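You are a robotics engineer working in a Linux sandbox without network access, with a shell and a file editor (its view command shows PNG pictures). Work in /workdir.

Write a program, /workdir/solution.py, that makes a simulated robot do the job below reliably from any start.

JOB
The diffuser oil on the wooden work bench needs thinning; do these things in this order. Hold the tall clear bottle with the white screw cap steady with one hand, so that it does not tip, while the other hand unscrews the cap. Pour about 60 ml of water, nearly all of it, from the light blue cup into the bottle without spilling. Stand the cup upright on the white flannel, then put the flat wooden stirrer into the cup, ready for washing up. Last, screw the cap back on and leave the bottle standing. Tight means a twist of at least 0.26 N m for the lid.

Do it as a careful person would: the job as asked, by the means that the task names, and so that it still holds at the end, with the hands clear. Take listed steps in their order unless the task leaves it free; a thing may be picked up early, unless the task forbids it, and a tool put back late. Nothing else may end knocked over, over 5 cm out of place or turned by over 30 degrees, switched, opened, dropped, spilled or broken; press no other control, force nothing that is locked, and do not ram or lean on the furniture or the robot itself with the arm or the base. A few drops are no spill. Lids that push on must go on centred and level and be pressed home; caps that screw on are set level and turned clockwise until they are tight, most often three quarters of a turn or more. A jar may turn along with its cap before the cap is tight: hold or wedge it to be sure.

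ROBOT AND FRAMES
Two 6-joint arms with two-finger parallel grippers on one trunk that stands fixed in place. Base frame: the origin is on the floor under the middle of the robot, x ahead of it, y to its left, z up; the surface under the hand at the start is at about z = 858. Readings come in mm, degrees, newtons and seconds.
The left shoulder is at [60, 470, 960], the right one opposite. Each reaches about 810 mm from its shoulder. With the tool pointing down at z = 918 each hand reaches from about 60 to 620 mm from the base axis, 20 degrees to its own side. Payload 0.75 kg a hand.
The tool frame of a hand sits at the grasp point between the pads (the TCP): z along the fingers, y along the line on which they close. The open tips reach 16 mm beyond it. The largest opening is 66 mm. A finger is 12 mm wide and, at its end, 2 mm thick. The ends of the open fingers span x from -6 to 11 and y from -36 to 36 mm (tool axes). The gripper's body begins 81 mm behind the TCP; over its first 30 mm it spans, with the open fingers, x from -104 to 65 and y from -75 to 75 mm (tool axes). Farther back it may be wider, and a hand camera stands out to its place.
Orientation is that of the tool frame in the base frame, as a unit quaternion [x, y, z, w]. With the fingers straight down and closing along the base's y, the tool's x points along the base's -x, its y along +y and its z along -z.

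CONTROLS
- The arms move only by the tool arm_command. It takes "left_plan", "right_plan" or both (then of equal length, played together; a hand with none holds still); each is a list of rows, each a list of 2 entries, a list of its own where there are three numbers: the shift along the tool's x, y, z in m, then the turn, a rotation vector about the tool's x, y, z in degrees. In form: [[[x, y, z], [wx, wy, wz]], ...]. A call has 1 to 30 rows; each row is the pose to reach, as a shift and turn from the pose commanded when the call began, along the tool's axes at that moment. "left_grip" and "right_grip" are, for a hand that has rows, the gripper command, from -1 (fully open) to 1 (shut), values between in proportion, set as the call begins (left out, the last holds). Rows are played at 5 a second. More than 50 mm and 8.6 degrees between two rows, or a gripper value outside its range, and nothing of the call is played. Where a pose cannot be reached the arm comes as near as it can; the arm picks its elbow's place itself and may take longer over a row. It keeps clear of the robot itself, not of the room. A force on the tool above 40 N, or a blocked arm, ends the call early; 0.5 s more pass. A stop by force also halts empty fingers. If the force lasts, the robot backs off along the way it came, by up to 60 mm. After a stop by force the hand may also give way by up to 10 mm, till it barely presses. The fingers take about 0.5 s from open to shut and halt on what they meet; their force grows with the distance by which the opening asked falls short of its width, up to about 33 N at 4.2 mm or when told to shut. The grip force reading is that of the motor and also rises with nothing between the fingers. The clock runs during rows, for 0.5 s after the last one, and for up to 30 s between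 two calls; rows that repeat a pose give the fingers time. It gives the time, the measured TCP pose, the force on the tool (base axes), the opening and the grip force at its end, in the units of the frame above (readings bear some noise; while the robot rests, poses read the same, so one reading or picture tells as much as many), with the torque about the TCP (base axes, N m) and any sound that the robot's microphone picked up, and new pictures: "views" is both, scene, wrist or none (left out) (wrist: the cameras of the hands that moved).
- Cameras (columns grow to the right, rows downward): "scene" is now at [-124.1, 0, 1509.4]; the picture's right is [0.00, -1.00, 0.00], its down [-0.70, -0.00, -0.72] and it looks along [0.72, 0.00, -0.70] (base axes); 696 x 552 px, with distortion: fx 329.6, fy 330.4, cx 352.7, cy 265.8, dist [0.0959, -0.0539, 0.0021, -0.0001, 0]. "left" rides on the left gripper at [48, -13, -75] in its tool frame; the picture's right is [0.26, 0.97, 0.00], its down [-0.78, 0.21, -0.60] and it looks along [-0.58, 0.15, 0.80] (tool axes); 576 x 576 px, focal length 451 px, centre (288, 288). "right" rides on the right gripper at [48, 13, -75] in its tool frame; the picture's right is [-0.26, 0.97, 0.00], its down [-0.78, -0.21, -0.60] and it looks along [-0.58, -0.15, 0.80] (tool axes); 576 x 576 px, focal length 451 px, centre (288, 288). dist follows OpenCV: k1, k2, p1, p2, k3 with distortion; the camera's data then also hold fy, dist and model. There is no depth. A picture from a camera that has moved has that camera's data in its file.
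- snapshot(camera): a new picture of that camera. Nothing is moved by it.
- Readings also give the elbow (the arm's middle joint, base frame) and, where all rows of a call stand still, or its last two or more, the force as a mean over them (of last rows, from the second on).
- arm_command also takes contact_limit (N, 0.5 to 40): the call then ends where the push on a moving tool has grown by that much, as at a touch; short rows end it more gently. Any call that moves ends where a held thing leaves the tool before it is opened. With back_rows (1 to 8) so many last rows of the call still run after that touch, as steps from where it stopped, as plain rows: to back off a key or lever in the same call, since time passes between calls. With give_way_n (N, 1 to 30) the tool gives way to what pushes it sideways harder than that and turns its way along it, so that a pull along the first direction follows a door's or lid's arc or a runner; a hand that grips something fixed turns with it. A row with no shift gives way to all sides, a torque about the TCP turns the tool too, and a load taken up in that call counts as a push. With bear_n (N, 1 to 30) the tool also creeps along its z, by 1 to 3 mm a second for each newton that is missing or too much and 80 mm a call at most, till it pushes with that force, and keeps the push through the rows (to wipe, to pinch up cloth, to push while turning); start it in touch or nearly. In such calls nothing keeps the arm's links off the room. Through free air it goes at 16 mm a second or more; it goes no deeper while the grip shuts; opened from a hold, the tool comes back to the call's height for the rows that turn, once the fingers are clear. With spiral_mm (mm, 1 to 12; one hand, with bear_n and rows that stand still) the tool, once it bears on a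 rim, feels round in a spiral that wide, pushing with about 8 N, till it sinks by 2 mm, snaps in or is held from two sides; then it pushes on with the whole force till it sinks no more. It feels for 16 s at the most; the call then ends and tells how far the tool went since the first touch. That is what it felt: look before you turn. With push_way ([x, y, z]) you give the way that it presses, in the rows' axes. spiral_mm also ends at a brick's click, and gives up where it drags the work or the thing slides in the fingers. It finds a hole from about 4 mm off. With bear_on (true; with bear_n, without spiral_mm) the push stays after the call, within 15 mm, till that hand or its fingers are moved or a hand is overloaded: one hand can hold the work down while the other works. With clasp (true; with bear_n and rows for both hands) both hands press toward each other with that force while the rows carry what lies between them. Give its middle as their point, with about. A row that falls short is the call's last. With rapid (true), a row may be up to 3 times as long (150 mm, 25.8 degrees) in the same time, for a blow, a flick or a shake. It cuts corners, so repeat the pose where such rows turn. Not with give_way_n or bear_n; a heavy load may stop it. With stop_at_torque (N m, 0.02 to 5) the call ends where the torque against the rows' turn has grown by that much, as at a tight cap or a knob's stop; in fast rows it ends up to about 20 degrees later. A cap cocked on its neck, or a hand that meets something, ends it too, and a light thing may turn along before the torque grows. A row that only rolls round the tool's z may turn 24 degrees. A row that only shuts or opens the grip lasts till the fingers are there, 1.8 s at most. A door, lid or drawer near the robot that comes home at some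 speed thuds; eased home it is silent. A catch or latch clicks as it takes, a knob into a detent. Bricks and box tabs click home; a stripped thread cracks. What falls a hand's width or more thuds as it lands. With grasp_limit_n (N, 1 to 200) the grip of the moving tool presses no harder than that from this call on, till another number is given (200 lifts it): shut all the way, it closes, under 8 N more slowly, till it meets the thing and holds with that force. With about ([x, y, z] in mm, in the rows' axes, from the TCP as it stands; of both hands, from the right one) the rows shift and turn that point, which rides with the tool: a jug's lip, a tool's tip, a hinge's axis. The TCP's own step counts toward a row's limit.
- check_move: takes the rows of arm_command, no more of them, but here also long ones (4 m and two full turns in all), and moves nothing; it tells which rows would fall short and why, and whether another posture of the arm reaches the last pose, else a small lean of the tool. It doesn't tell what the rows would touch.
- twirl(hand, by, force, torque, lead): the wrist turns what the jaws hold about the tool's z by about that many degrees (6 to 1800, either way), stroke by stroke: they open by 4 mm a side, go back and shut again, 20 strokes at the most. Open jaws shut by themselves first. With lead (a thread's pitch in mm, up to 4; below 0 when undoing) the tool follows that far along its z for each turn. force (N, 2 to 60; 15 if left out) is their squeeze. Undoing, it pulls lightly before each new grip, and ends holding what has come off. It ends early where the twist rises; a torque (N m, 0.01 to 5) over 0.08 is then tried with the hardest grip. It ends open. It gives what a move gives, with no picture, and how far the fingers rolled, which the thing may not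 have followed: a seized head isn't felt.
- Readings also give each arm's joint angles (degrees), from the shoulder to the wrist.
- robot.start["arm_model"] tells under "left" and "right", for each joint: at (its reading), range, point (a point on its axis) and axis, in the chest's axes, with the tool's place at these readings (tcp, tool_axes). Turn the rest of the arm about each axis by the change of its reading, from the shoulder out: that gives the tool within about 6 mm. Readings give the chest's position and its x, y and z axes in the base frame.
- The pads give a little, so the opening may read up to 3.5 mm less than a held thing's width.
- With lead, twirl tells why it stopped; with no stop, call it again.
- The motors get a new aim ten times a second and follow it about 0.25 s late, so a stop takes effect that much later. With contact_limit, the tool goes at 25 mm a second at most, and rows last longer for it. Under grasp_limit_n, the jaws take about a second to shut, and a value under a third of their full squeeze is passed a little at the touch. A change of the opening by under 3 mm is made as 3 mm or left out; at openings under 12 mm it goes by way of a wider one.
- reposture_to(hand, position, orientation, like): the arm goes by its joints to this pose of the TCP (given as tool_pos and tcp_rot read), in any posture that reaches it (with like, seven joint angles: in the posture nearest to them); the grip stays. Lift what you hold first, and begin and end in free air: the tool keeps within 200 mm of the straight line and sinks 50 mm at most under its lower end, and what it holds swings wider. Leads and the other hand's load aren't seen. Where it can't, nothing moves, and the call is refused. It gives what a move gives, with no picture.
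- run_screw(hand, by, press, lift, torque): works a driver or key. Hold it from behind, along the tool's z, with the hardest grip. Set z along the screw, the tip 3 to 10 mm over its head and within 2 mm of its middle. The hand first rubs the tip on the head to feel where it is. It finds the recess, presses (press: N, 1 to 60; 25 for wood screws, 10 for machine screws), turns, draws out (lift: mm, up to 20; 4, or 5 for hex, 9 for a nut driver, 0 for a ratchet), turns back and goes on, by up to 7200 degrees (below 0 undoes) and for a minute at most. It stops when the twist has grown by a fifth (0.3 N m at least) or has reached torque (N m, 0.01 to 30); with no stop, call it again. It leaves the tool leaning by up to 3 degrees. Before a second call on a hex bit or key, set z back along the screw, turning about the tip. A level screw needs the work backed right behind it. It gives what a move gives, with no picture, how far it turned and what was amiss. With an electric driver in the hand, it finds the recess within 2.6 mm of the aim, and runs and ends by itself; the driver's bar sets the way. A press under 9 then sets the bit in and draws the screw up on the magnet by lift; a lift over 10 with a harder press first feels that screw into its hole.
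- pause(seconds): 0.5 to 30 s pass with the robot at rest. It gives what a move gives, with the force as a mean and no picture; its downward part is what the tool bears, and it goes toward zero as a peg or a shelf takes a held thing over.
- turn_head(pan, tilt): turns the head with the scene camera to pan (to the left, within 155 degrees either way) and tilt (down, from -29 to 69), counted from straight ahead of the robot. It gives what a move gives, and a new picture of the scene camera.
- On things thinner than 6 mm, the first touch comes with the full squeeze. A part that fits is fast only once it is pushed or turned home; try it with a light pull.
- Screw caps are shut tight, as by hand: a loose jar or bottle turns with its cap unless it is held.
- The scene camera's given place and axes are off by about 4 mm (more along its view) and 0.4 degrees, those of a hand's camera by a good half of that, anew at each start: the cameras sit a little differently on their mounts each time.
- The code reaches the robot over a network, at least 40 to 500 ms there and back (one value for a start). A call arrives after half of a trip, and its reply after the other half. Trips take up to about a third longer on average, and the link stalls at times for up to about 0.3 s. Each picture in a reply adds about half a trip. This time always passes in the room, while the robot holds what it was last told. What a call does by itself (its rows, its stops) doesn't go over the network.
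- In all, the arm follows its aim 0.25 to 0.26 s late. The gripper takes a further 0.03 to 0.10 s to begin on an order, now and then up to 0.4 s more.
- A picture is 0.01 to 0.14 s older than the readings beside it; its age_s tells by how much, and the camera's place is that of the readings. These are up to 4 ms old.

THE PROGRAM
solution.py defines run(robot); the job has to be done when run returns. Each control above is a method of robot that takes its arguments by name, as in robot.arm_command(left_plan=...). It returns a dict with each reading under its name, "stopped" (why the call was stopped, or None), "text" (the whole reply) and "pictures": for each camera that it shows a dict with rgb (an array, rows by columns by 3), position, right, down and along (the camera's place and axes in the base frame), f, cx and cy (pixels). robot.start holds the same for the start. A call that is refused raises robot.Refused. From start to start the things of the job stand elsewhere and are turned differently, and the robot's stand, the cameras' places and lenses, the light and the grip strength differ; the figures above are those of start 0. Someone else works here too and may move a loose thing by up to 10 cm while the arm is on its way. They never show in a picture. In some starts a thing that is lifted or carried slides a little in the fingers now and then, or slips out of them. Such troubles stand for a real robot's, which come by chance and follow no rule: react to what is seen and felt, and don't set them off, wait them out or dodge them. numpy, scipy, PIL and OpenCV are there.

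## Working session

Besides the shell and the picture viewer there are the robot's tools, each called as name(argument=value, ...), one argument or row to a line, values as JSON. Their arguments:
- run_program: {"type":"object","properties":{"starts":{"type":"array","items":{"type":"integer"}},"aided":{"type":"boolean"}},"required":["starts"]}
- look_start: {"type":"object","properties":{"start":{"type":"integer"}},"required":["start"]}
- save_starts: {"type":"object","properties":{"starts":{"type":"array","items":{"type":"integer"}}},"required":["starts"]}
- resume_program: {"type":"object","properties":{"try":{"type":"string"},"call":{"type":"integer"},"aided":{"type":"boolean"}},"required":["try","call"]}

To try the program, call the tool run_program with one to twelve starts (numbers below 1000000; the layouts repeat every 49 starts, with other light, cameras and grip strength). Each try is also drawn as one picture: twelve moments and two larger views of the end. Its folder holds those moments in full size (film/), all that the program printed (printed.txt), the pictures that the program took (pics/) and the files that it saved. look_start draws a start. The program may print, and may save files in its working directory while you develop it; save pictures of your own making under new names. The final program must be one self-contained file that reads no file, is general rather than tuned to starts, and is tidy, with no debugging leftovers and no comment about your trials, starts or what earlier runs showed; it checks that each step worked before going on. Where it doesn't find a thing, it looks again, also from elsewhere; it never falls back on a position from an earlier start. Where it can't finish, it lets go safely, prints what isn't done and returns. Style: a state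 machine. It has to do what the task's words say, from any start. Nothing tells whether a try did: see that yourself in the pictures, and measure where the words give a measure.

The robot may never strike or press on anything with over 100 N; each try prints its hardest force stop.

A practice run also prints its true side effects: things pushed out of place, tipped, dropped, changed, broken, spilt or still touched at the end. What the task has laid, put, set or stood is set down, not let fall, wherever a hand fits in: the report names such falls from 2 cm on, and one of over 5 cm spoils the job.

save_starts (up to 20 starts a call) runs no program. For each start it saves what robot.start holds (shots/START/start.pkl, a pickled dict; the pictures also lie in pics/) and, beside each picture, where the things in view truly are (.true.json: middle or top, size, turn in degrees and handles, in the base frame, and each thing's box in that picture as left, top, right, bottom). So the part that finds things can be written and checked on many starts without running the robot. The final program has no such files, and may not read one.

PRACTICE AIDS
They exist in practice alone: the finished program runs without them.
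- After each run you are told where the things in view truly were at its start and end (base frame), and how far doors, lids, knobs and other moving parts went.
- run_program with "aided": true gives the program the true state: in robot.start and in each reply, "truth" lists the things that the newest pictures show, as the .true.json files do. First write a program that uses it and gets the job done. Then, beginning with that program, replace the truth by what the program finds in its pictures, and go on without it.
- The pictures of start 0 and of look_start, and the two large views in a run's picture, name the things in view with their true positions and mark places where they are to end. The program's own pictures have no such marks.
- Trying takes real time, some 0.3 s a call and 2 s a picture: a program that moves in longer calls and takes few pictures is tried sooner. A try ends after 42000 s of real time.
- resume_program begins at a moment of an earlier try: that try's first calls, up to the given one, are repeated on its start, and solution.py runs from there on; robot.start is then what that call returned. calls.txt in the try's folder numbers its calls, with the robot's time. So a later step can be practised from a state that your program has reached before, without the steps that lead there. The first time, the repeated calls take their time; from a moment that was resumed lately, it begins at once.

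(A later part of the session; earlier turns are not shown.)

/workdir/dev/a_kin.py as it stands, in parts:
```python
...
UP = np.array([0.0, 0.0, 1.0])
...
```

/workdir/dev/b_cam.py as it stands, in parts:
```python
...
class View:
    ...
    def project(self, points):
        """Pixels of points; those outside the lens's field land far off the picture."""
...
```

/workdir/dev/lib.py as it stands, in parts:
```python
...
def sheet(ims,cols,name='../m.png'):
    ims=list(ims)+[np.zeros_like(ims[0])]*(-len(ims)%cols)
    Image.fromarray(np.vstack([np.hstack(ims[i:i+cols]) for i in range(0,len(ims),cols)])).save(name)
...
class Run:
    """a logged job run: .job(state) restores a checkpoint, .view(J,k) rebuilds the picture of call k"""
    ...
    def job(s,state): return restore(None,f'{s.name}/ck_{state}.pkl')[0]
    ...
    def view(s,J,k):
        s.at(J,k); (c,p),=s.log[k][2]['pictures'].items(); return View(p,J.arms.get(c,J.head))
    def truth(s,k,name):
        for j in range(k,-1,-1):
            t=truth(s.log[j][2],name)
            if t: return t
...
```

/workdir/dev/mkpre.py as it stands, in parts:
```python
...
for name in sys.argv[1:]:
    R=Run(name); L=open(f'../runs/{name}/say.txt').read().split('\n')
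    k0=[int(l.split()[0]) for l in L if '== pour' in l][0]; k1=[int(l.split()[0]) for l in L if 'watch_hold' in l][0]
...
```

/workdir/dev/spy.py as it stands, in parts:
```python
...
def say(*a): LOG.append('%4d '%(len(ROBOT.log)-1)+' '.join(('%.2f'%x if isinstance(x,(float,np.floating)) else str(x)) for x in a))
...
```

run_program(
  starts=[28,31,32,33,34,35,36,38],
  aided=true,
)

```text
start 28: the program ran to its end; ended at 235 s after 99 calls; force stops 0; side effects: beaker tipped; beaker is still touched; picture: runs/037_start28/film.png
truly, at the start (base frame, mm): diffuser oil bottle middle [422.0, 64.0, 975.0], turned -70.0 degrees; soaking beaker middle [414.0, 249.0, 911.0], turned -38.0 degrees; face flannel middle [375.0, -182.0, 871.0], its own corners [[296.0, -99.0, 871.0], [292.0, -256.0, 871.0], [449.0, -263.0, 871.0], [454.0, -106.0, 871.0]], 100% lying open; wooden stirrer middle [287.0, 133.0, 871.0], turned -69.0 degrees; stud press lever middle [611.0, -309.0, 1096.0], turned to -0.0 degrees (shut 0.0, open 32.0); make-up brush middle [559.0, 452.0, 875.0], turned -78.0 degrees; spare brush head middle [554.0, 578.0, 876.0], turned -100.0 degrees; leather tab middle [547.0, -349.0, 873.0], turned -102.0 degrees; rechargeable battery middle [575.0, 305.0, 879.0], turned -90.0 degrees; lid middle [422.0, 64.0, 1070.0], turned -70.0 degrees; leather tab middle [547.0, -249.0, 873.0], turned -82.0 degrees; rechargeable battery middle [575.0, 277.0, 879.0], turned -90.0 degrees; sponge middle [638.0, -409.0, 885.0]; stud press ram middle [677.0, -309.0, 985.0], slid to 0.0 (shut 0.0, open 37.0); hot towel cabinet door middle [707.0, -554.0, 999.0], turned to 0.0 degrees (shut 0.0, open 88.0); wide-tooth comb middle [634.0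, 551.0, 871.0], turned -84.0 degrees
truly, at the end (base frame, mm): diffuser oil bottle middle [422.0, 63.0, 975.0], turned -60.0 degrees; soaking beaker middle [368.0, 41.0, 1093.0], turned -85.0 degrees; face flannel middle [375.0, -182.0, 871.0], its own corners [[296.0, -99.0, 871.0], [292.0, -256.0, 871.0], [449.0, -263.0, 871.0], [454.0, -106.0, 871.0]], 100% lying open; wooden stirrer middle [287.0, 133.0, 871.0], turned -69.0 degrees; electric toothbrush middle [606.0, 21.0, 976.0], turned -90.0 degrees; label roll middle [577.0, -139.0, 883.0], turned -90.0 degrees; laundry tag middle [566.0, 131.0, 869.0], turned -85.0 degrees; laundry tag middle [652.0, -59.0, 869.0], turned -97.0 degrees; leather tab middle [547.0, -249.0, 873.0], turned -82.0 degrees; stud press lever middle [611.0, -309.0, 1096.0], turned to -0.0 degrees (shut 0.0, open 32.0); rechargeable battery middle [576.0, 215.0, 879.0], turned -90.0 degrees; rechargeable battery middle [576.0, 245.0, 879.0], turned -90.0 degrees; lid middle [736.0, 21.0, 917.0], turned -90.0 degrees; battery tray middle [576.0, 261.0, 874.0], turned -90.0 degrees; rechargeable battery middle [575.0, 277.0, 879.0], turned -90.0 degrees; body butter jar middle [736.0, 21.0, 893.0], turned -90.0 degrees
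truly, parts that move: stud press lever turns from 0 (shut) to 32 (open) degrees: -0 at the start, -0 to -0 on the way, -0 at the end; stud press ram slides from 0 (shut) to 37 (open) mm: 0 at the start, 0 to 0 on the way, 0 at the end; hot towel cabinet door turns from 0 (shut) to 88 (open) degrees: 0 at the start, 0 to 0 on the way, 0 at the end; hot towel cabinet switch slides from 0 (shut) to 14 (open) mm: 0 at the start, 0 to 0 on the way, 0 at the end; electric toothbrush power button slides from 0 (shut) to 3 (open) mm: -0 at the start, -0 to -0 on the way, -0 at the end; label printer print button slides from 0 (shut) to 3 (open) mm: -0 at the start, -0 to -0 on the way, -0 at the end; battery tester test button slides from 0 (shut) to 3 (open) mm: -0 at the start, -0 to -0 on the way, -0 at the end; left bench unit top drawer slides from 0 (shut) to 504 (open) mm: 0 at the start, 0 to 0 on the way, 0 at the end
{'gap': 3, 'side': 2, 'k': [[(0, 50, -3), (4, 82.3, -3)], [(0, 82.3, -3), (1.4, 50, -3)]]}

start 31: the program ran to its end; ended at 551 s after 210 calls; force stops 0; side effects: beaker tipped; spilled 69 ml or g; beaker was dropped, not set down; something was spilt; picture: runs/037_start31/film.png
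truly, at the start (base frame, mm): diffuser oil bottle middle [374.0, -92.0, 965.0], turned 15.0 degrees; soaking beaker middle [491.0, 100.0, 901.0], turned -168.0 degrees; face flannel middle [424.0, -333.0, 862.0], its own corners [[341.0, -254.0, 862.0], [346.0, -411.0, 862.0], [503.0, -409.0, 862.0], [498.0, -252.0, 862.0]], 100% lying open; wooden stirrer middle [290.0, 200.0, 862.0], turned 75.0 degrees; stud press lever middle [668.0, -446.0, 1086.0], turned to -0.0 degrees (shut 0.0, open 32.0); spare brush head middle [559.0, 437.0, 866.0], turned -97.0 degrees; lid middle [374.0, -92.0, 1060.0], turned 15.0 degrees; signet ring middle [556.0, 634.0, 869.0], turned -67.0 degrees; flower brooch middle [581.0, 583.0, 868.0], turned -87.0 degrees; leather tab middle [606.0, -489.0, 863.0], turned -99.0 degrees; make-up brush middle [572.0, 312.0, 866.0], turned -75.0 degrees; leather tab middle [600.0, -390.0, 863.0], turned -79.0 degrees; trinket dish middle [577.0, 641.0, 867.0], turned -87.0 degrees; tap aerator middle [598.0, 632.0, 871.0], turned -87.0 degrees
truly, at the end (base frame, mm): diffuser oil bottle middle [374.0, -93.0, 965.0], turned 15.0 degrees; soaking beaker middle [431.0, 95.0, 889.0], turned -109.0 degrees; face flannel middle [424.0, -333.0, 862.0], its own corners [[341.0, -254.0, 862.0], [346.0, -411.0, 862.0], [503.0, -409.0, 862.0], [498.0, -252.0, 862.0]], 100% lying open; wooden stirrer middle [290.0, 200.0, 862.0], turned 75.0 degrees; stud press lever middle [668.0, -446.0, 1086.0], turned to -0.0 degrees (shut 0.0, open 32.0); spare brush head middle [559.0, 437.0, 866.0], turned -97.0 degrees
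truly, parts that move: stud press lever turns from 0 (shut) to 32 (open) degrees: -0 at the start, -0 to -0 on the way, -0 at the end; stud press ram slides from 0 (shut) to 37 (open) mm: 0 at the start, 0 to 0 on the way, 0 at the end; electric toothbrush power button slides from 0 (shut) to 3 (open) mm: -0 at the start, -0 to -0 on the way, -0 at the end; battery charger switch slides from 0 (shut) to 14 (open) mm: 0 at the start, 0 to 0 on the way, 0 at the end; ultraviolet steriliser start button slides from 0 (shut) to 3 (open) mm: -0 at the start, -0 to -0 on the way, -0 at the end; battery tester test button slides from 0 (shut) to 3 (open) mm: -0 at the start, -0 to -0 on the way, -0 at the end; label printer print button slides from 0 (shut) to 3 (open) mm: -0 at the start, -0 to -0 on the way, -0 at the end; ultrasonic cleaner start button slides from 0 (shut) to 3 (open) mm: -0 at the start, -0 to -0 on the way, -0 at the end
{'gap': 3, 'side': 2, 'k': [[(0, 50, -7), (6, 82.3, -7)], [(0, 82.3, -7), (1.4, 50, -7)]]}
Trouble in pouring the water: the left arm was stopped: stopped in row 6 (left hand): the held thing left the tool; the commanded pose is now the measured one
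Trouble in pouring the water: the cup is not where it was expected
Trouble in pouring the water: the cup is not where it was expected
Trouble in pouring the water: the cup is not where it was expected
Trouble in pouring the water: the cup is not where it was expected
Trouble in pouring the water: the cup is not where it was expected
Not done: pouring the water, standing the cup on the flannel, putting the stirrer into the cup, setting the cap on the bottle, screwing the cap tight, standing the bottle where it was

start 32: the program ran to its end; ended at 281 s after 123 calls; force stops 0; side effects: beaker tipped; beaker is still touched; picture: runs/037_start32/film.png
truly, at the start (base frame, mm): diffuser oil bottle middle [557.0, 32.0, 966.0], turned 119.0 degrees; soaking beaker middle [512.0, 367.0, 902.0], turned 155.0 degrees; face flannel middle [474.0, -130.0, 862.0], its own corners [[386.0, -57.0, 862.0], [401.0, -213.0, 862.0], [557.0, -202.0, 862.0], [543.0, -45.0, 862.0]], 100% lying open; wooden stirrer middle [414.0, 202.0, 862.0], turned -69.0 degrees; make-up brush middle [583.0, 522.0, 866.0], turned -71.0 degrees; spare brush head middle [563.0, 646.0, 867.0], turned -93.0 degrees; rechargeable battery middle [616.0, 377.0, 870.0], turned -83.0 degrees; rechargeable battery middle [620.0, 349.0, 870.0], turned -83.0 degrees
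truly, at the end (base frame, mm): diffuser oil bottle middle [350.0, 84.0, 966.0], turned 94.0 degrees; soaking beaker middle [298.0, 72.0, 1087.0], turned 86.0 degrees; face flannel middle [474.0, -130.0, 862.0], its own corners [[386.0, -57.0, 862.0], [401.0, -213.0, 862.0], [557.0, -202.0, 862.0], [543.0, -45.0, 862.0]], 100% lying open; wooden stirrer middle [414.0, 202.0, 862.0], turned -69.0 degrees; electric toothbrush power button middle [665.0, 97.0, 959.0], slid to -0.0 (shut 0.0, open 3.0); label roll middle [670.0, -64.0, 874.0], turned -83.0 degrees; electric toothbrush middle [680.0, 99.0, 967.0], turned -83.0 degrees; stud press lever middle [724.0, -229.0, 1087.0], turned to -0.0 degrees (shut 0.0, open 32.0); laundry tag middle [627.0, 203.0, 860.0], turned -78.0 degrees; laundry tag middle [734.0, 25.0, 860.0], turned -90.0 degrees; lid middle [324.0, 413.0, 874.0], turned 160.0 degrees; leather tab middle [665.0, -276.0, 864.0], turned -95.0 degrees; stud press ram middle [789.0, -221.0, 976.0], slid to 0.0 (shut 0.0, open 37.0)
truly, parts that move: stud press lever turns from 0 (shut) to 32 (open) degrees: -0 at the start, -0 to -0 on the way, -0 at the end; hot towel cabinet door turns from 0 (shut) to 88 (open) degrees: 0 at the start, 0 to 0 on the way, 0 at the end; stud press ram slides from 0 (shut) to 37 (open) mm: 0 at the start, 0 to 0 on the way, 0 at the end; electric toothbrush power button slides from 0 (shut) to 3 (open) mm: -0 at the start, -0 to -0 on the way, -0 at the end; battery tester test button slides from 0 (shut) to 3 (open) mm: -0 at the start, -0 to -0 on the way, -0 at the end; battery charger switch slides from 0 (shut) to 14 (open) mm: 0 at the start, 0 to 0 on the way, 0 at the end
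{'gap': 3, 'side': 2, 'k': [[(0, 50, 2), (6, 82.3, 2)], [(0, 82.3, 2), (1.4, 50, 2)]]}

start 33: the program ran to its end; ended at 393 s after 166 calls; force stops 0; side effects: beaker tipped; beaker is still touched; picture: runs/037_start33/film.png
truly, at the start (base frame, mm): diffuser oil bottle middle [592.0, 185.0, 965.0], turned -51.0 degrees; soaking beaker middle [489.0, 280.0, 902.0], turned 97.0 degrees; face flannel middle [530.0, -138.0, 862.0], its own corners [[445.0, -61.0, 862.0], [453.0, -218.0, 862.0], [610.0, -213.0, 862.0], [602.0, -56.0, 862.0]], 100% lying open; wooden stirrer middle [409.0, 311.0, 862.0], turned 102.0 degrees; lid middle [592.0, 185.0, 1060.0], turned -51.0 degrees
truly, at the end (base frame, mm): diffuser oil bottle middle [405.0, 145.0, 965.0], turned -56.0 degrees; soaking beaker middle [352.0, 124.0, 1085.0], turned 154.0 degrees; face flannel middle [530.0, -138.0, 862.0], its own corners [[445.0, -61.0, 862.0], [453.0, -218.0, 862.0], [610.0, -213.0, 862.0], [602.0, -56.0, 862.0]], 100% lying open; wooden stirrer middle [409.0, 311.0, 862.0], turned 102.0 degrees; electric toothbrush middle [745.0, 82.0, 966.0], turned -85.0 degrees; label roll middle [728.0, -80.0, 874.0], turned -85.0 degrees; laundry tag middle [696.0, 188.0, 859.0], turned -80.0 degrees; leather tab middle [707.0, -192.0, 863.0], turned -77.0 degrees; lid middle [563.0, 416.0, 874.0], turned -101.0 degrees; laundry tag middle [796.0, 6.0, 859.0], turned -92.0 degrees; rechargeable battery middle [697.0, 303.0, 870.0], turned -85.0 degrees; stud press lever middle [775.0, -247.0, 1086.0], turned to -0.0 degrees (shut 0.0, open 32.0)
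truly, parts that move: stud press lever turns from 0 (shut) to 32 (open) degrees: -0 at the start, -0 to -0 on the way, -0 at the end; electric toothbrush power button slides from 0 (shut) to 3 (open) mm: -0 at the start, -0 to -0 on the way, -0 at the end; stud press ram slides from 0 (shut) to 37 (open) mm: 0 at the start, 0 to 0 on the way, 0 at the end; battery tester test button slides from 0 (shut) to 3 (open) mm: -0 at the start, -0 to -0 on the way, -0 at the end; battery charger switch slides from 0 (shut) to 14 (open) mm: 0 at the start, 0 to 0 on the way, 0 at the end
{'gap': 3, 'side': 2, 'k': [[(0, 50, -3), (6, 82.3, -3)], [(0, 82.3, -3), (1.4, 50, -3)]]}
Trouble in unscrewing the cap: the right arm cannot reach where it has to go

start 34: the program ran to its end; ended at 313 s after 110 calls; force stops 0; side effects: beaker tipped; beaker is still touched; picture: runs/037_start34/film.png
truly, at the start (base frame, mm): diffuser oil bottle middle [491.0, 3.0, 964.0], turned 127.0 degrees; soaking beaker middle [398.0, 256.0, 901.0], turned 71.0 degrees; face flannel middle [367.0, -275.0, 861.0], its own corners [[294.0, -187.0, 861.0], [280.0, -344.0, 861.0], [436.0, -361.0, 861.0], [450.0, -204.0, 861.0]], 100% lying open; wooden stirrer middle [307.0, 70.0, 861.0], turned -104.0 degrees; stud press lever middle [595.0, -417.0, 1085.0], turned to -0.0 degrees (shut 0.0, open 32.0); leather tab middle [528.0, -453.0, 862.0], turned -105.0 degrees; leather tab middle [534.0, -353.0, 862.0], turned -85.0 degrees; stud press ram middle [661.0, -421.0, 975.0], slid to 0.0 (shut 0.0, open 37.0); spare brush head middle [594.0, 472.0, 865.0], turned -103.0 degrees; sponge middle [615.0, -518.0, 874.0]; make-up brush middle [591.0, 346.0, 865.0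], turned -81.0 degrees
truly, at the end (base frame, mm): diffuser oil bottle middle [487.0, 2.0, 964.0], turned 136.0 degrees; soaking beaker middle [435.0, -30.0, 1080.0], turned 2.0 degrees; face flannel middle [367.0, -275.0, 861.0], its own corners [[294.0, -187.0, 861.0], [280.0, -344.0, 861.0], [436.0, -361.0, 861.0], [450.0, -204.0, 861.0]], 100% lying open; wooden stirrer middle [307.0, 70.0, 861.0], turned -104.0 degrees; electric toothbrush power button middle [595.0, -86.0, 958.0], slid to -0.0 (shut 0.0, open 3.0); electric toothbrush middle [611.0, -87.0, 965.0], turned -93.0 degrees; laundry tag middle [577.0, 25.0, 858.0], turned -88.0 degrees; stud press lever middle [595.0, -417.0, 1085.0], turned to -0.0 degrees (shut 0.0, open 32.0); rechargeable battery middle [592.0, 108.0, 869.0], turned -93.0 degrees; rechargeable battery middle [594.0, 138.0, 869.0], turned -93.0 degrees; label roll middle [571.0, -245.0, 873.0], turned -93.0 degrees; battery tray middle [595.0, 154.0, 864.0], turned -93.0 degrees; rechargeable battery middle [596.0, 170.0, 869.0], turned -93.0 degrees; salt scoop middle [668.0, 90.0, 873.0], turned -93.0 degrees; laundry tag middle [651.0, -170.0, 858.0], turned -100.0 degrees; rechargeable battery middle [598.0, 198.0, 869.0], turned -93.0 degrees
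truly, parts that move: stud press lever turns from 0 (shut) to 32 (open) degrees: -0 at the start, -0 to -0 on the way, -0 at the end; stud press ram slides from 0 (shut) to 37 (open) mm: 0 at the start, 0 to 0 on the way, 0 at the end; hot towel cabinet door turns from 0 (shut) to 88 (open) degrees: 0 at the start, 0 to 0 on the way, 0 at the end; label printer print button slides from 0 (shut) to 3 (open) mm: -0 at the start, -0 to -0 on the way, -0 at the end; electric toothbrush power button slides from 0 (shut) to 3 (open) mm: -0 at the start, -0 to -0 on the way, -0 at the end; battery tester test button slides from 0 (shut) to 3 (open) mm: -0 at the start, -0 to -0 on the way, -0 at the end; left bench unit top drawer slides from 0 (shut) to 504 (open) mm: 0 at the start, 0 to 0 on the way, 0 at the end
{'gap': 3, 'side': 2, 'k': [[(0, 50, -7), (4, 82.3, -7)], [(0, 82.3, -7), (1.4, 50, -7)]]}

start 35: the program ran to its end; ended at 270 s after 121 calls; force stops 0; side effects: beaker tipped; beaker is still touched; picture: runs/037_start35/film.png
truly, at the start (base frame, mm): diffuser oil bottle middle [450.0, -88.0, 959.0], turned -111.0 degrees; soaking beaker middle [409.0, 191.0, 896.0], turned 140.0 degrees; face flannel middle [382.0, -431.0, 856.0], its own corners [[302.0, -350.0, 856.0], [302.0, -507.0, 856.0], [459.0, -510.0, 856.0], [459.0, -352.0, 856.0]], 100% lying open; wooden stirrer middle [270.0, -1.0, 856.0], turned -113.0 degrees; stud press lever middle [622.0, -551.0, 1080.0], turned to -0.0 degrees (shut 0.0, open 32.0); signet ring middle [544.0, 531.0, 863.0], turned -68.0 degrees; leather tab middle [556.0, -493.0, 857.0], turned -80.0 degrees; flower brooch middle [567.0, 480.0, 862.0], turned -88.0 degrees; trinket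 dish middle [565.0, 538.0, 861.0], turned -88.0 degrees; spare brush head middle [541.0, 334.0, 860.0], turned -98.0 degrees; silver bangle middle [564.0, 590.0, 863.0], turned -88.0 degrees; label roll middle [583.0, -382.0, 868.0], turned -88.0 degrees; tap aerator middle [586.0, 528.0, 865.0], turned -88.0 degrees; leather tab middle [559.0, -593.0, 857.0], turned -100.0 degrees; lid middle [450.0, -88.0, 1054.0], turned -111.0 degrees; stud press ram middle [688.0, -549.0, 970.0], slid to 0.0 (shut 0.0, open 37.0)
truly, at the end (base frame, mm): diffuser oil bottle middle [455.0, -93.0, 959.0], turned -110.0 degrees; soaking beaker middle [422.0, -51.0, 1079.0], turned 97.0 degrees; face flannel middle [382.0, -431.0, 856.0], its own corners [[302.0, -350.0, 856.0], [302.0, -507.0, 856.0], [459.0, -510.0, 856.0], [459.0, -352.0, 856.0]], 100% lying open; wooden stirrer middle [270.0, -1.0, 856.0], turned -113.0 degrees; rechargeable battery middle [572.0, -29.0, 864.0], turned -88.0 degrees; make-up brush middle [550.0, 209.0, 860.0], turned -76.0 degrees; rechargeable battery middle [571.0, 1.0, 864.0], turned -88.0 degrees; rechargeable battery middle [570.0, 61.0, 864.0], turned -88.0 degrees; rechargeable battery middle [570.0, 34.0, 864.0], turned -88.0 degrees; laundry tag middle [565.0, -113.0, 853.0], turned -83.0 degrees; battery tray middle [571.0, 18.0, 859.0], turned -88.0 degrees; electric toothbrush power button middle [593.0, -222.0, 953.0], slid to -0.0 (shut 0.0, open 3.0); lid middle [287.0, -210.0, 868.0], turned -79.0 degrees; electric toothbrush middle [608.0, -221.0, 960.0], turned -88.0 degrees; salt scoop middle [650.0, -40.0, 868.0], turned -88.0 degrees; spare brush head middle [541.0, 334.0, 860.0], turned -98.0 degrees
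truly, parts that move: stud press lever turns from 0 (shut) to 32 (open) degrees: -0 at the start, -0 to -0 on the way, -0 at the end; stud press ram slides from 0 (shut) to 37 (open) mm: 0 at the start, 0 to 0 on the way, 0 at the end; electric toothbrush power button slides from 0 (shut) to 3 (open) mm: -0 at the start, -0 to -0 on the way, -0 at the end; label printer print button slides from 0 (shut) to 3 (open) mm: -0 at the start, -0 to -0 on the way, -0 at the end; ultrasonic cleaner start button slides from 0 (shut) to 3 (open) mm: -0 at the start, -0 to -0 on the way, -0 at the end; ultraviolet steriliser lid turns from 0 (shut) to 100 (open) degrees: -0 at the start, -0 to -0 on the way, -0 at the end; battery tester test button slides from 0 (shut) to 3 (open) mm: -0 at the start, -0 to -0 on the way, -0 at the end; ultraviolet steriliser start button slides from 0 (shut) to 3 (open) mm: -0 at the start, -0 to -0 on the way, -0 at the end
{'gap': 3, 'side': 2, 'k': [[(0, 50, 2), (4, 82.3, 2)], [(0, 82.3, 2), (1.4, 50, 2)]]}

start 36: the program ran to its end; ended at 244 s after 106 calls; force stops 0; side effects: beaker tipped; beaker is still touched; picture: runs/037_start36/film.png
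truly, at the start (base frame, mm): diffuser oil bottle middle [521.0, 106.0, 957.0], turned 4.0 degrees; soaking beaker middle [375.0, 365.0, 894.0], turned -55.0 degrees; face flannel middle [439.0, -180.0, 854.0], its own corners [[354.0, -104.0, 854.0], [363.0, -261.0, 854.0], [520.0, -254.0, 854.0], [511.0, -97.0, 854.0]], 100% lying open; wooden stirrer middle [346.0, 181.0, 854.0], turned -104.0 degrees; make-up brush middle [569.0, 468.0, 858.0], turned -73.0 degrees; spare brush head middle [553.0, 593.0, 858.0], turned -95.0 degrees; stud press lever middle [686.0, -286.0, 1078.0], turned to -0.0 degrees (shut 0.0, open 32.0); lid middle [521.0, 106.0, 1052.0], turned 4.0 degrees; rechargeable battery middle [597.0, 322.0, 862.0], turned -85.0 degrees
truly, at the end (base frame, mm): diffuser oil bottle middle [520.0, 104.0, 957.0], turned 11.0 degrees; soaking beaker middle [479.0, 79.0, 1085.0], turned -121.0 degrees; face flannel middle [439.0, -180.0, 854.0], its own corners [[354.0, -104.0, 854.0], [363.0, -261.0, 854.0], [520.0, -254.0, 854.0], [511.0, -97.0, 854.0]], 100% lying open; wooden stirrer middle [346.0, 181.0, 854.0], turned -104.0 degrees; electric toothbrush middle [652.0, 42.0, 958.0], turned -85.0 degrees; label roll middle [637.0, -120.0, 866.0], turned -85.0 degrees; laundry tag middle [603.0, 148.0, 851.0], turned -80.0 degrees; lid middle [503.0, 270.0, 866.0], turned 5.0 degrees; rechargeable battery middle [605.0, 233.0, 862.0], turned -85.0 degrees; laundry tag middle [704.0, -34.0, 851.0], turned -92.0 degrees; rechargeable battery middle [603.0, 262.0, 862.0], turned -85.0 degrees; leather tab middle [616.0, -232.0, 855.0], turned -77.0 degrees; battery tray middle [601.0, 278.0, 857.0], turned -85.0 degrees; rechargeable battery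 middle [600.0, 294.0, 862.0], turned -85.0 degrees; salt scoop middle [683.0, 225.0, 866.0], turned -85.0 degrees; stud press lever middle [686.0, -286.0, 1078.0], turned to -0.0 degrees (shut 0.0, open 32.0)
truly, parts that move: stud press lever turns from 0 (shut) to 32 (open) degrees: -0 at the start, -0 to -0 on the way, -0 at the end; stud press ram slides from 0 (shut) to 37 (open) mm: 0 at the start, 0 to 0 on the way, 0 at the end; hot towel cabinet door turns from 0 (shut) to 88 (open) degrees: 0 at the start, 0 to 0 on the way, 0 at the end; electric toothbrush power button slides from 0 (shut) to 3 (open) mm: -0 at the start, -0 to -0 on the way, -0 at the end; battery tester test button slides from 0 (shut) to 3 (open) mm: -0 at the start, -0 to -0 on the way, -0 at the end; battery charger switch slides from 0 (shut) to 14 (open) mm: 0 at the start, 0 to 0 on the way, 0 at the end
{'gap': 3, 'side': 2, 'k': [[(0, 50, 6), (4, 82.3, 6)], [(0, 82.3, 6), (1.4, 50, 6)]]}

start 38: the program ran to its end; ended at 770 s after 359 calls; force stops 0; side effects: none; picture: runs/037_start38/film.png
truly, at the start (base frame, mm): diffuser oil bottle middle [540.0, 20.0, 975.0], turned 21.0 degrees; soaking beaker middle [518.0, 233.0, 912.0], turned -154.0 degrees; face flannel middle [456.0, -303.0, 872.0], its own corners [[384.0, -213.0, 872.0], [367.0, -370.0, 872.0], [523.0, -390.0, 872.0], [540.0, -234.0, 872.0]], 100% lying open; wooden stirrer middle [401.0, 38.0, 872.0], turned 107.0 degrees; stud press lever middle [680.0, -449.0, 1096.0], turned to -0.0 degrees (shut 0.0, open 32.0); leather tab middle [613.0, -484.0, 873.0], turned -107.0 degrees; leather tab middle [621.0, -384.0, 873.0], turned -87.0 degrees
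truly, at the end (base frame, mm): diffuser oil bottle middle [547.0, 28.0, 975.0], turned 27.0 degrees; soaking beaker middle [503.0, 243.0, 912.0], turned -42.0 degrees; face flannel middle [456.0, -303.0, 872.0], its own corners [[384.0, -213.0, 872.0], [367.0, -370.0, 872.0], [523.0, -390.0, 872.0], [540.0, -234.0, 872.0]], 100% lying open; wooden stirrer middle [401.0, 38.0, 872.0], turned 107.0 degrees; lid middle [443.0, 425.0, 884.0], turned 60.0 degrees; stud press lever middle [680.0, -449.0, 1096.0], turned to -0.0 degrees (shut 0.0, open 32.0)
truly, parts that move: stud press lever turns from 0 (shut) to 32 (open) degrees: -0 at the start, -0 to -0 on the way, -0 at the end; stud press ram slides from 0 (shut) to 37 (open) mm: 0 at the start, 0 to 0 on the way, 0 at the end; hot towel cabinet door turns from 0 (shut) to 88 (open) degrees: 0 at the start, 0 to 0 on the way, 0 at the end; electric toothbrush power button slides from 0 (shut) to 3 (open) mm: -0 at the start, -0 to -0 on the way, -0 at the end; battery tester test button slides from 0 (shut) to 3 (open) mm: -0 at the start, -0 to -0 on the way, -0 at the end; left bench unit top drawer slides from 0 (shut) to 504 (open) mm: 0 at the start, 0 to 0 on the way, 0 at the end; label printer print button slides from 0 (shut) to 3 (open) mm: -0 at the start, -0 to -0 on the way, -0 at the end; battery charger switch slides from 0 (shut) to 14 (open) mm: 0 at the start, 0 to 0 on the way, 0 at the end
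{'gap': 3, 'side': 2, 'k': [[(0, 50, 6), (6, 82.3, 6)], [(0, 82.3, 6), (1.4, 50, 6)]]}
Trouble in pouring the water: the cup could not be handed over
Trouble in pouring the water: the left arm was stopped: stopped in row 7 (left hand): the held thing left the tool; the commanded pose is now the measured one
Trouble in pouring the water: setting an array element with a sequence. The requested array has an inhomogeneous shape after 1 dimensions. The detected shape was (3,) + inhomogeneous part.
Trouble in pouring the water: setting an array element with a sequence. The requested array has an inhomogeneous shape after 1 dimensions. The detected shape was (3,) + inhomogeneous part.
Trouble in pouring the water: the left hand does not get down to the bench
Trouble in pouring the water: setting an array element with a sequence. The requested array has an inhomogeneous shape after 1 dimensions. The detected shape was (3,) + inhomogeneous part.
Not done: pouring the water, standing the cup on the flannel, putting the stirrer into the cup, setting the cap on the bottle, screwing the cap tight, standing the bottle where it was
```

```bash
cd /workdir/dev; for s in 34 28 35 36 33 32; do grep -h "PAR\|LIP\|ERR" ../runs/037_start$s/say.txt | cut -c5-75 | tr '\n' ' ' | sed 's/  */ /g'; echo; done; cat > t22.py <<'E'
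from lib import *
ims=[];ds=[]
for name in sys.argv[1:]:
    R=Run(name); J=R.job('pour'); L=open(f'../runs/{name}/say.txt').read().split('\n'); ks=[int(l.split()[0]) for l in L if 'LIP' in l]
    a,b=[R.view(J,k) for k in (ks[1],ks[-1])]
    la,lb=[np.log(cv2.GaussianBlur(x.rgb.astype(np.float32),(0,0),1.0)+8) for x in (a,b)]
    d=(lb-la); d=d[...,0]-.5*d[...,2]; d=d-cv2.resize(ndimage.median_filter(d[::3,::3],15),(576,576))
    t=R.truth(ks[-1],'oil bottle'); m=np.array(t['centre'])-UP*40; px=a.project(np.array([m,m+UP*30])); e=px[1]-px[0]; s=400/330*np.linalg.norm(m-a.origin)/451
    M=cv2.getRotationMatrix2D(tuple(px[0]),np.degrees(np.arctan2(e[0],-e[1])),s); M[:,2]+=[200,200]-px[0]
    o=cv2.warpAffine(b.rgb,M,(400,400)); cv2.putText(o,name[9:]+' '+[l for l in L if 'PAR' in l][0].split('[[')[1][:28],(3,14),0,.5,(255,255,0),1)
    ims+=[o,cv2.warpAffine(np.repeat((128-d*900).clip(0,255).astype(np.uint8)[...,None],3,2),M,(400,400))]
sheet(ims,4)
E
python t22.py 037_start{34,28,35,36,33,32}
```

```text
 PAR 0 {'gap': 3, 'side': 2, 'k': [[(0, 50, -7), (4, 82.3, -7)], [(0, 8 LIP 47 0 [ 0.3 -0.9 30.8] ERR [ 1. -0.5 -0.1] LIP 50 0 [-6.7 -1.3 9. ] LIP 82 0 [-7.1 -1.4 4.1] LIP 50 0 [-7.2 -1.7 11. ] 
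 PAR 1 {'gap': 3, 'side': 2, 'k': [[(0, 50, -3), (4, 82.3, -3)], [(0, 8 LIP 49 0 [-2.8 -1.6 26.9] ERR [ 0.3 0.9 -0.6] LIP 50 0 [-3.1 -1.8 11. ] LIP 82 0 [-3. -2.1 3.1] LIP 50 0 [-4.4 -2.1 14. ] 
 PAR 2 {'gap': 3, 'side': 2, 'k': [[(0, 50, 2), (4, 82.3, 2)], [(0, 82. LIP 48 0 [-12.4 3.5 32.8] ERR [ 0.3 -0.7 -1.5] LIP 50 0 [ 1.9 1.8 13. ] LIP 82 0 [-0.9 1. 4.1] LIP 50 0 [ 0.4 1.7 15. ] 
 PAR 3 {'gap': 3, 'side': 2, 'k': [[(0, 50, 6), (4, 82.3, 6)], [(0, 82. LIP 49 0 [ 1. -2.6 24.9] ERR [ 0.2 -2.3 -1.3] LIP 52 0 [ 5.4 -2.2 19.1] LIP 84 0 [ 8. -1.5 6.5] LIP 52 0 [ 5.9 -1.1 21.1] 
 PAR 5 {'gap': 3, 'side': 2, 'k': [[(0, 50, -3), (6, 82.3, -3)], [(0, 8 LIP 49 0 [-1.6 -1. 25.9] ERR [-0.1 -0.5 -2.2] LIP 50 0 [-1.9 -1.3 11. ] LIP 82 0 [-2.3 -0.2 3.1] LIP 50 0 [-3.2 -1.5 15. ] 
 PAR 6 {'gap': 3, 'side': 2, 'k': [[(0, 50, 2), (6, 82.3, 2)], [(0, 82. LIP 50 0 [ 0.1 -0.8 31. ] ERR [ 1.2 -0.3 0.5] LIP 50 0 [ 0.7 -2.3 14. ] LIP 83 0 [-0.8 -2.1 4.3] LIP 51 0 [ 0.6 -2.9 16. ] 
```

View /workdir/m.png

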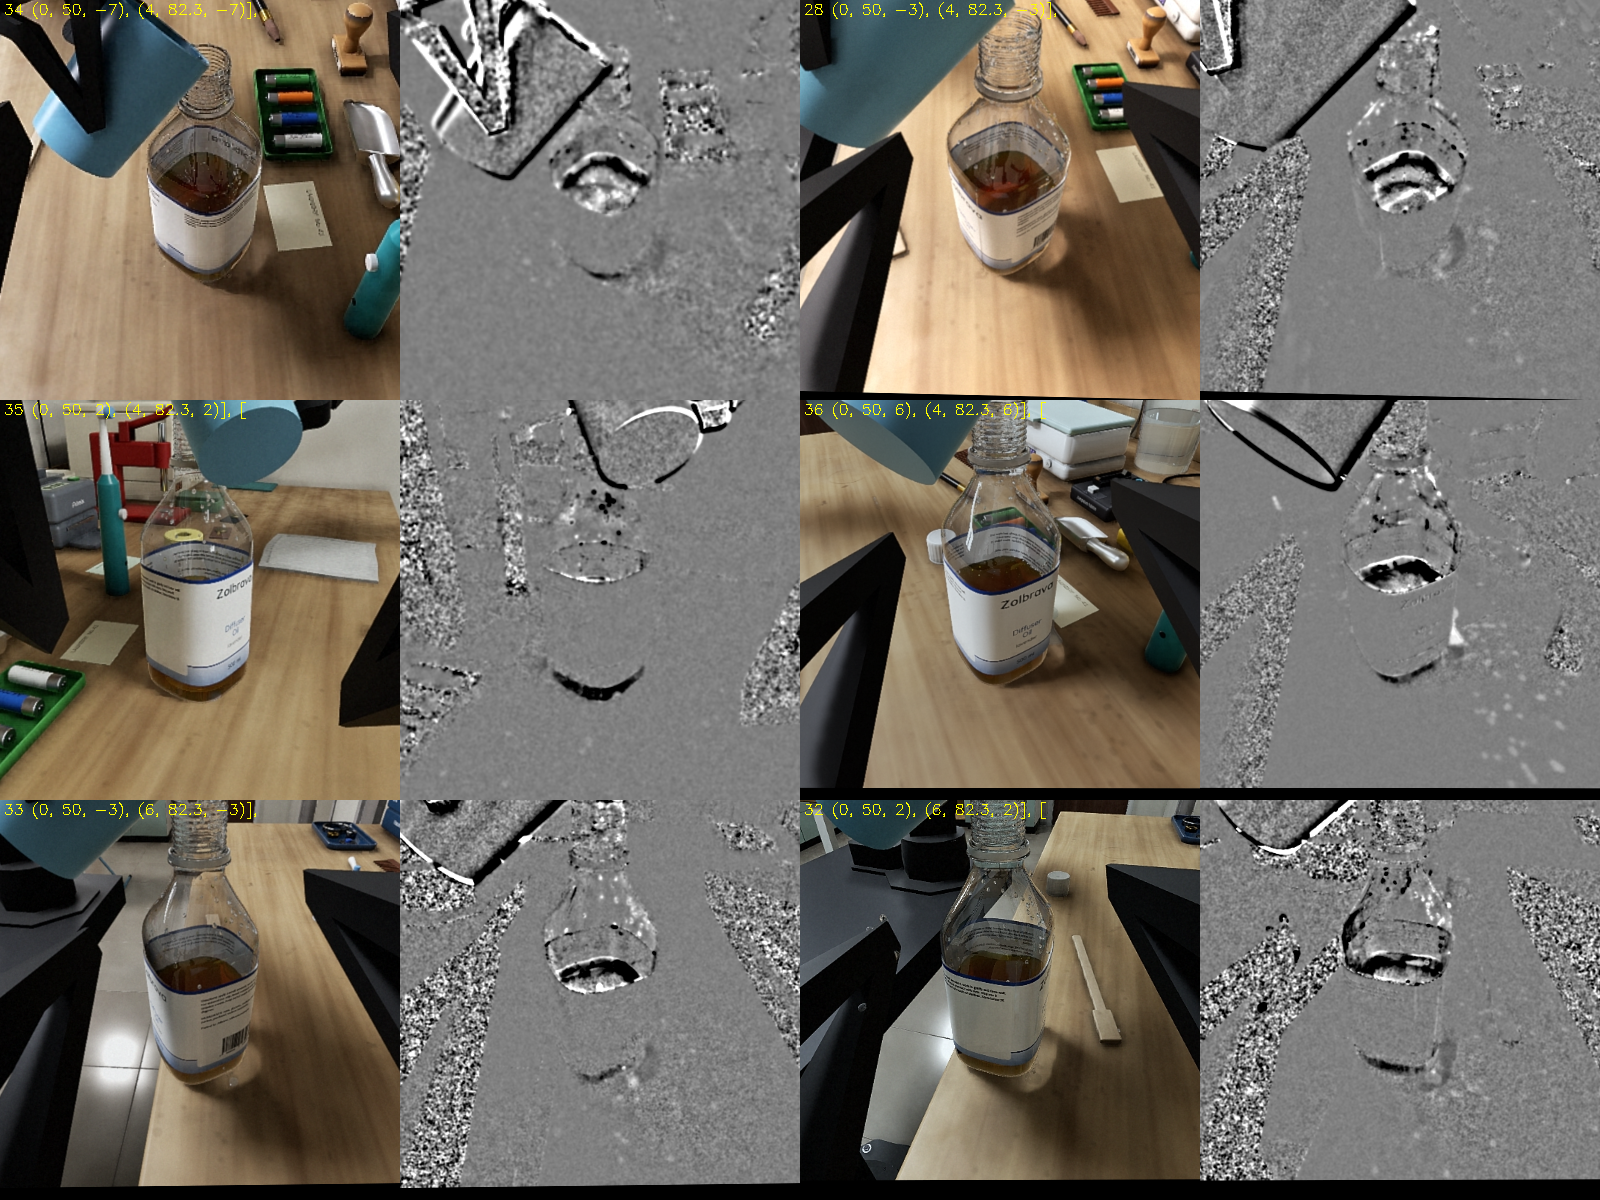

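```bash
cd /workdir/dev; ./S 037_start31 55 112; ./S 037_start38 55 260 | grep -v "locate\|surround fit\|check_hold"
```

```text
-- 037_start31
 56 shift_cap 12 True [-0. -0.6 2.6]
 58 check_hold held cap [-0.3 -0.1 -1.7 -0.1 -0.6 -0. ] 0.91
 61 == pour 330s
 63 check_hold held cap [-0.6 0.1 -1.5 -0.1 -0.1 -0. ] 0.86
 68 touch [ 1.7 -1.1 -0.4] 2.8:4 0.2:5 0.0:7 0.0:-2
 70 let_go right [ 470. -180. 862.8]
 74 locate cup [488.8 96.9 863. ] 1.05 [-1.7 0.2 0.1]
 76 fit_near held cup [ 2.4 -0.4 -0.5 0. 0. 0. ] 0.84
 78 fit_near held cup [ 0.9 -0.1 0.6 -0. -0. -0. ] 0.89
 80 shut left cup 57.40 [-2.3 -1.5 1. 0.2 -0.1 -0.3]
 82 check_hold held cup [ 1.3 0.2 -2.1 -0.1 -0.6 -0. ] 0.81
 83 STOP stopped in row 6 (left hand): the held thing left the tool; the commanded pose is now the measured one
 83 TROUBLE Trouble('the left arm was stopped: stopped in row 6 (left hand): the held thing left the tool; the commanded pos
 83 move821 < travel1108 < _pour21
 83 == recover 418s
 105 locate cup [409.9 91.1 866.7] 0.15 [ 4.4 35. 3.9]
 105 locate bottle [372.5 -95.5 860.4] 0.75 [-0.6 -1.3 0.4]
 105 locate stirrer [289.6 196.5 864. ] 0.83 [-0.5 -0.9 1.3]
 105 locate flannel [ 421.1 -335.2 865.1] 0.75 [ 1.2 -0.8 -0.2]
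 105 locate cap [ 471.2 -181.5 862.6] 1.05 [ 1.2 -1.5 -0.2]
 105 == pour 511s
 108 locate cup [412.1 92. 862.9] 0.28 [ 6.6 36. 0.1]
 108 TROUBLE Trouble('the cup is not where it was expected')
 108 confirm1206 < surround1258 < pick1279 < fetch1296 < _pour19
 108 == recover 534s
-- 037_start38
 58 shut left cap 35.70 [ 0.7 0.3 -0.2 0.1 -0.1 0.2]
 62 shut left cap 35.70 [ 0.4 0.2 -0.4 0.1 -0.1 0.2]
 64 shift_cap 12 True [-0.3 -0.2 0.1]
 69 == pour 343s
 75 touch [0.9 0.1 3.5] 5.7:6 0.1:8 -0.1:12 0.0:0
 77 let_go left [440. 420. 865.1]
 84 fit_near held cup [-0.7 -0.5 0.9 -0. 0. 0. ] 0.90
 86 fit_near held cup [ 0.2 -0.1 -0.1 0. 0. 0. ] 0.82
 88 shut left cup 57.50 [-0.3 -0.1 -0. 0.1 0.3 -0.1]
 96 touch [-0. -2.5 1. ] 7.0:5 0.4:5 0.0:5 0.0:-3
 98 let_go left [500. 210. 865.1]
 104 fit_near held cup [ 0.2 -1.2 2.1 0. 0. -0. ] 0.85
 106 fit_near held cup [ 0.2 0.1 -0.2 0. 0. 0. ] 0.81
 108 shut left cup 57.50 [ 0.6 -0.8 0.1 -0.1 -0. 0.3]
 116 touch [ 1.2 1.5 -0.1] 7.9:4 0.4:5 0.2:5 0.0:-2
 118 let_go left [500. 210. 865.1]
 124 fit_near held cup [ 1.3 -0.2 2.2 -0. 0. -0. ] 0.86
 126 fit_near held cup [-0.6 -0.2 -0.3 -0. 0. -0. ] 0.80
 128 shut left cup 57.30 [-0.4 -0.1 1. -0.1 -0. 0.2]
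 136 touch [-0. -0.9 0.6] 6.7:4 0.4:4 -0.1:6 0.0:-3
 138 let_go left [500. 210. 865.1]
 144 fit_near held cup [ 1. -0.5 2. -0. 0. 0. ] 0.87
 146 fit_near held cup [-0.4 0.1 -0. -0. 0. -0. ] 0.79
 148 shut left cup 57.80 [ 0.9 0.6 0.1 -0.2 -0.1 0.1]
 157 touch [ 0.3 -0.1 -0.3] 2.0:5 0.6:4 0.3:7 0.0:-3
 159 let_go left [500. 210. 865.1]
 160 TROUBLE Cramped('the cup could not be handed over')
 160 fetch1301 < _pour19
 160 == recover 588s
 180 == make_room 639s
 185 fit_near fit [ 0. 0.7 -0.6 0. -0. 0. ] 0.90 
 187 fit_near fit [ 0.3 -0.4 -0.3 -0. 0. -0.3] 0.90 
 189 shut left bottle 37.00 [0. 0.5 1.4 0. 0. 0.2]
 190 STOP stopped in row 7 (left hand): the held thing left the tool; the commanded pose is now the measured one
 190 TROUBLE Trouble('the left arm was stopped: stopped in row 7 (left hand): the held thing left the tool; the commanded pos
 190 move821 < line824 < leave857 < pick1283 < make_room1753
 190 == recover 715s
 214 == pour 798s
 219 fit_near held cup [ 0.8 -0. 0.9 -0. 0. -0. ] 0.80
 221 fit_near held cup [-0.3 -0. 0. -0. 0. -0. ] 0.80
 223 shut left cup 57.50 [ 0.3 -0.2 0.4 -0.1 0.1 0.3]
 232 sight_up fit [ 0.1 0.1 -0.2 0. 0. -0. ] 0.74 
 233 sight_up held cup [ 2.4 -0.8 -12.1 -0.3 0.6 -0. ] 0.73
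 236 LIP 49 0 [-37.2 10.4 4.9]
 236 ERR [-3.4 -1.3 -5.6]
 236 TROUBLE ValueError('setting an array element with a sequence. The requested array has an inhomogeneous shape after 1 dim
 236 play796 < _pour33
 236 == recover 1041s
 251 == pour 1146s
 257 touch [0.7 0.1 1.4] 6.8:6 0.3:4 -0.1:7 0.0:-1
 259 let_go left [500. 240. 865.1]
```

```bash
cd /workdir/dev; cat > t23.py <<'E'
from lib import *
for name,k0,k1,n in (('037_start31',80,86,'beaker'),('037_start38',189,193,'oil bottle')):
    R=Run(name)
    for k in range(k0,k1):
        c,kw,r=R.log[k]; t=truth(r,n)
        print(k,c,r.get('clock'),r.get('left_tool_pos'),r.get('left_grip_width'),r.get('left_grip_force'),t and (t['centre'],t['tilt']),[l for l in r['text'].split('\n') if 'sound' in l or 'heard' in l])
        if r.get('stopped'):
            Rm=Rot.from_quat(R.log[k-1 if 'left_tcp_rot' in R.log[k-1][2] else k-2][2]['left_tcp_rot']).as_matrix()
            print(np.array([[*(Rm@p[0]*1000),*(Rm@p[1])] for p in kw['left_plan'][:8]]))
E
python t23.py; grep -l "left the tool" ../runs/*/say.txt | while read f; do echo $f; grep -B2 -A0 "STOP.*left the tool" $f | cut -c1-90; done; ls ../runs/*/say.txt | wc -l
```

```text
80 arm_command 223.2 [487.8, 92.2, 894.1] 57.4 33.1 ([492.0, 99.0, 902.0], 0) []
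81 arm_command 225.5 [486.6, 93.8, 939.5] 57.4 33.4 ([491.0, 101.0, 946.0], 0) []
82 snapshot None None None None ([491.0, 101.0, 946.0], 0) []
83 arm_command 228.7 [399.9, 51.8, 1015.6] 0.0 25.7 ([431.0, 96.0, 889.0], 87) []
[[  -9.7   -4.     4.2    0.3    0.2   -0.4]
 [ -23.8   -6.5   13.5    0.7    0.4   -0.4]
 [ -43.8  -11.8   31.7    0.7    0.5   -0.4]
 [ -62.5  -21.1   54.    -0.1    0.3   -0.7]
 [ -80.8  -36.2   69.1   -0.2    0.1   -2.5]
 [-100.2  -49.9   84.    -0.3    0.1   -4.2]
 [-120.5  -62.3   98.8   -0.4    0.2   -6. ]
 [-141.7  -73.2  113.5   -0.6    0.4   -7.8]]
84 arm_command 230.8 [399.7, 51.8, 1015.2] 65.8 0.0 ([431.0, 95.0, 889.0], 87) []
85 arm_command 232.9 [399.7, 51.8, 1015.2] 65.8 0.0 ([431.0, 95.0, 889.0], 87) []
189 arm_command 389.0 [541.8, 28.7, 1038.4] 37.0 33.2 ([541.0, 20.0, 976.0], 0) []
190 arm_command 391.8 [540.8, 32.3, 1091.3] 0.0 22.6 ([547.0, 28.0, 976.0], 0) []
[[-2.9  3.7 39.2 -2.5 -2.1 -0. ]
 [-3.1  3.9 45.2 -2.5 -2.1 -0. ]
 [-3.5  4.3 54.2 -2.5 -2.1 -0.1]
 [-3.9  4.6 63.2 -2.5 -2.1 -0.1]
 [-4.2  4.9 72.2 -2.5 -2.  -0.1]
 [-4.5  5.1 78.2 -2.5 -2.  -0.2]
 [-4.7  5.2 81.2 -2.5 -2.  -0.2]]
191 arm_command 393.6 [540.7, 32.5, 1091.0] 65.9 0.0 ([547.0, 28.0, 975.0], 0) []
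192 arm_command 396.2 [475.0, 49.9, 1032.9] 65.9 0.1 ([547.0, 28.0, 975.0], 0) []
../runs/028_start9/say.txt
  85 shut left cup 57.70 [-0.1 -0.6  1.2 -0.   0.1 -0.2]
  87 check_hold held cup [ 1.2  0.1 -1.6  0.8 -1.9  0.1] 0.74
  88 STOP stopped in row 6 (left hand): the held thing left the tool; the commanded pose i
../runs/031_start37/say.txt
 150 touch [-0.3  2.   6.9] [4.6, 15.6, -8.1]
 151 shut right stirrer 10.80 [-2.3  1.1 -4.3  0.2 -0.3 -0.3]
 152 STOP stopped in row 3 (right hand): the held thing left the tool; the commanded pose 
../runs/034_start24/say.txt
 139 touch [-0.6 -0.4  2.2] 9.1:7 0.2:8 0.0:17 0.0:-2
 140 shut left stirrer 10.70 [-0.1 -1.   0.1  0.   0.2 -0.2]
 141 STOP stopped in row 6 (left hand): the held thing left the tool; the commanded pose i
../runs/037_start31/say.txt
  80 shut left cup 57.40 [-2.3 -1.5  1.   0.2 -0.1 -0.3]
  82 check_hold held cup [ 1.3  0.2 -2.1 -0.1 -0.6 -0. ] 0.81
  83 STOP stopped in row 6 (left hand): the held thing left the tool; the commanded pose i
../runs/037_start38/say.txt
 187 fit_near fit [ 0.3 -0.4 -0.3 -0.   0.  -0.3] 0.90 
 189 shut left bottle 37.00 [0.  0.5 1.4 0.  0.  0.2]
 190 STOP stopped in row 7 (left hand): the held thing left the tool; the commanded pose i
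61
```

```bash
cd /workdir/dev; sed -i "s/^for name,k0,k1,n in .*/for name,k0,k1,n in (('028_start9',85,90,'beaker'),):/" t23.py; python t23.py; cat ../runs/028_start9/printed.txt | cut -c1-150; ./S 037_start38 224 236; ./S 037_start38 259 330 | grep -v locate; grep -A1 TROUBLE ../runs/037_start33/say.txt | cut -c1-150
```

```text
85 arm_command 232.2 [350.6, 431.0, 889.3] 57.7 9.6 ([351.0, 429.0, 896.0], 0) []
86 arm_command 234.4 [350.0, 431.1, 934.8] 57.7 9.9 ([351.0, 429.0, 941.0], 0) []
87 snapshot None None None None ([351.0, 429.0, 942.0], 0) []
88 arm_command 238.1 [392.1, 329.6, 988.4] 34.7 0.0 ([354.0, 372.0, 884.0], 87) []
[[   6.1  -10.1    3.5   -0.4   -0.1   -2.6]
 [  14.9  -26.2   10.5   -1.3    0.1   -6.2]
 [  25.8  -50.    22.6   -2.2    0.3  -11.4]
 [  34.7  -74.1   35.9   -3.     0.5  -16.6]
 [  41.5  -98.1   50.3   -3.5    0.6  -21.8]
 [  46.3 -121.9   65.8   -3.8    0.6  -27. ]
 [  49.1 -145.3   82.2   -4.     0.6  -32. ]
 [  50.1 -168.2   99.5   -4.     0.4  -37. ]]
89 arm_command 239.9 [392.0, 329.6, 988.3] 65.7 0.0 ([354.0, 372.0, 884.0], 87) []
88 pour the left arm was stopped: stopped in row 6 (left hand): the held thing left the tool; the commanded pose is now the measured one
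112 pour the cup is not where it was expected
133 pour the cup is out of reach
-- 037_start38
 225 check_hold held cup [ 0.1 -0. -1.9 0.7 -1.6 0.1] 0.79
 232 locate bottle [545. 23.7 862.9] 0.70 [-1.4 -1.6 -1.8]
 232 sight_up fit [ 0.1 0.1 -0.2 0. 0. -0. ] 0.74 
 233 check_hold held cup [-17.6 -0.3 -24.7 0.1 1. -0. ] 0.52
 233 sight_up held cup [ 2.4 -0.8 -12.1 -0.3 0.6 -0. ] 0.73
 236 LIP 49 0 [-37.2 10.4 4.9]
 236 ERR [-3.4 -1.3 -5.6]
 236 TROUBLE ValueError('setting an array element with a sequence. The requested array has an inhomogeneous shape after 1 dim
 236 play796 < _pour33
 236 == recover 1041s
-- 037_start38
 259 let_go left [500. 240. 865.1]
 265 fit_near held cup [-1.3 -0.1 -0.4 0. 0. 0. ] 0.83
 267 fit_near held cup [ 0.6 -0.3 0.6 0. 0. -0. ] 0.87
 269 shut left cup 57.30 [ 0.3 -0.5 0.1 0.2 0.2 0.1]
 271 check_hold held cup [ 0.5 0.2 0.3 -0.3 -1.2 0. ] 0.20
 278 sight_up fit [-0.1 -0. 0.1 0. 0. -0.2] 0.75 
 279 check_hold held cup [ -3. -1.6 1.3 -1. -26.8 -0.3] 0.91
 279 sight_up held cup [ 2.7 -0.8 -21.8 -0.4 1.1 -0. ] 0.50
 282 LIP 42 0 [-13.6 49.9 9.4]
 282 ERR [ -3.4 -9.7 -15.2]
 282 TROUBLE ValueError('setting an array element with a sequence. The requested array has an inhomogeneous shape after 1 dim
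 282 play796 < _pour33
 282 == recover 1284s
 297 == pour 1376s
 299 check_hold held cup [-1.8 0.8 -1.1 -0.9 -1.1 -0. ] 0.61
 302 TROUBLE Trouble('the left hand does not get down to the bench')
 302 touch_down852 < put1316 < put_aside1347 < fetch1300 < _pour19
 302 == recover 1405s
 316 == pour 1469s
 318 check_hold held cup [ -0.1 1.9 -11.1 -0.6 3.4 0.1] 0.79
 322 touch [ 0.7 -1.3 2.6] 6.2:6 0.0:6 0.0:8 0.0:-3
 324 let_go left [500. 240. 865.1]
 330 fit_near held cup [ 0.8 -0.8 1.5 0. 0. 0. ] 0.88
  51 TROUBLE Cramped('the right arm cannot reach where it has to go')
  51 move818 < line824 < surround1266 < steady_bottle1487 < straddle_cap1501 < take_cap_off1534 < unscrew1639
```

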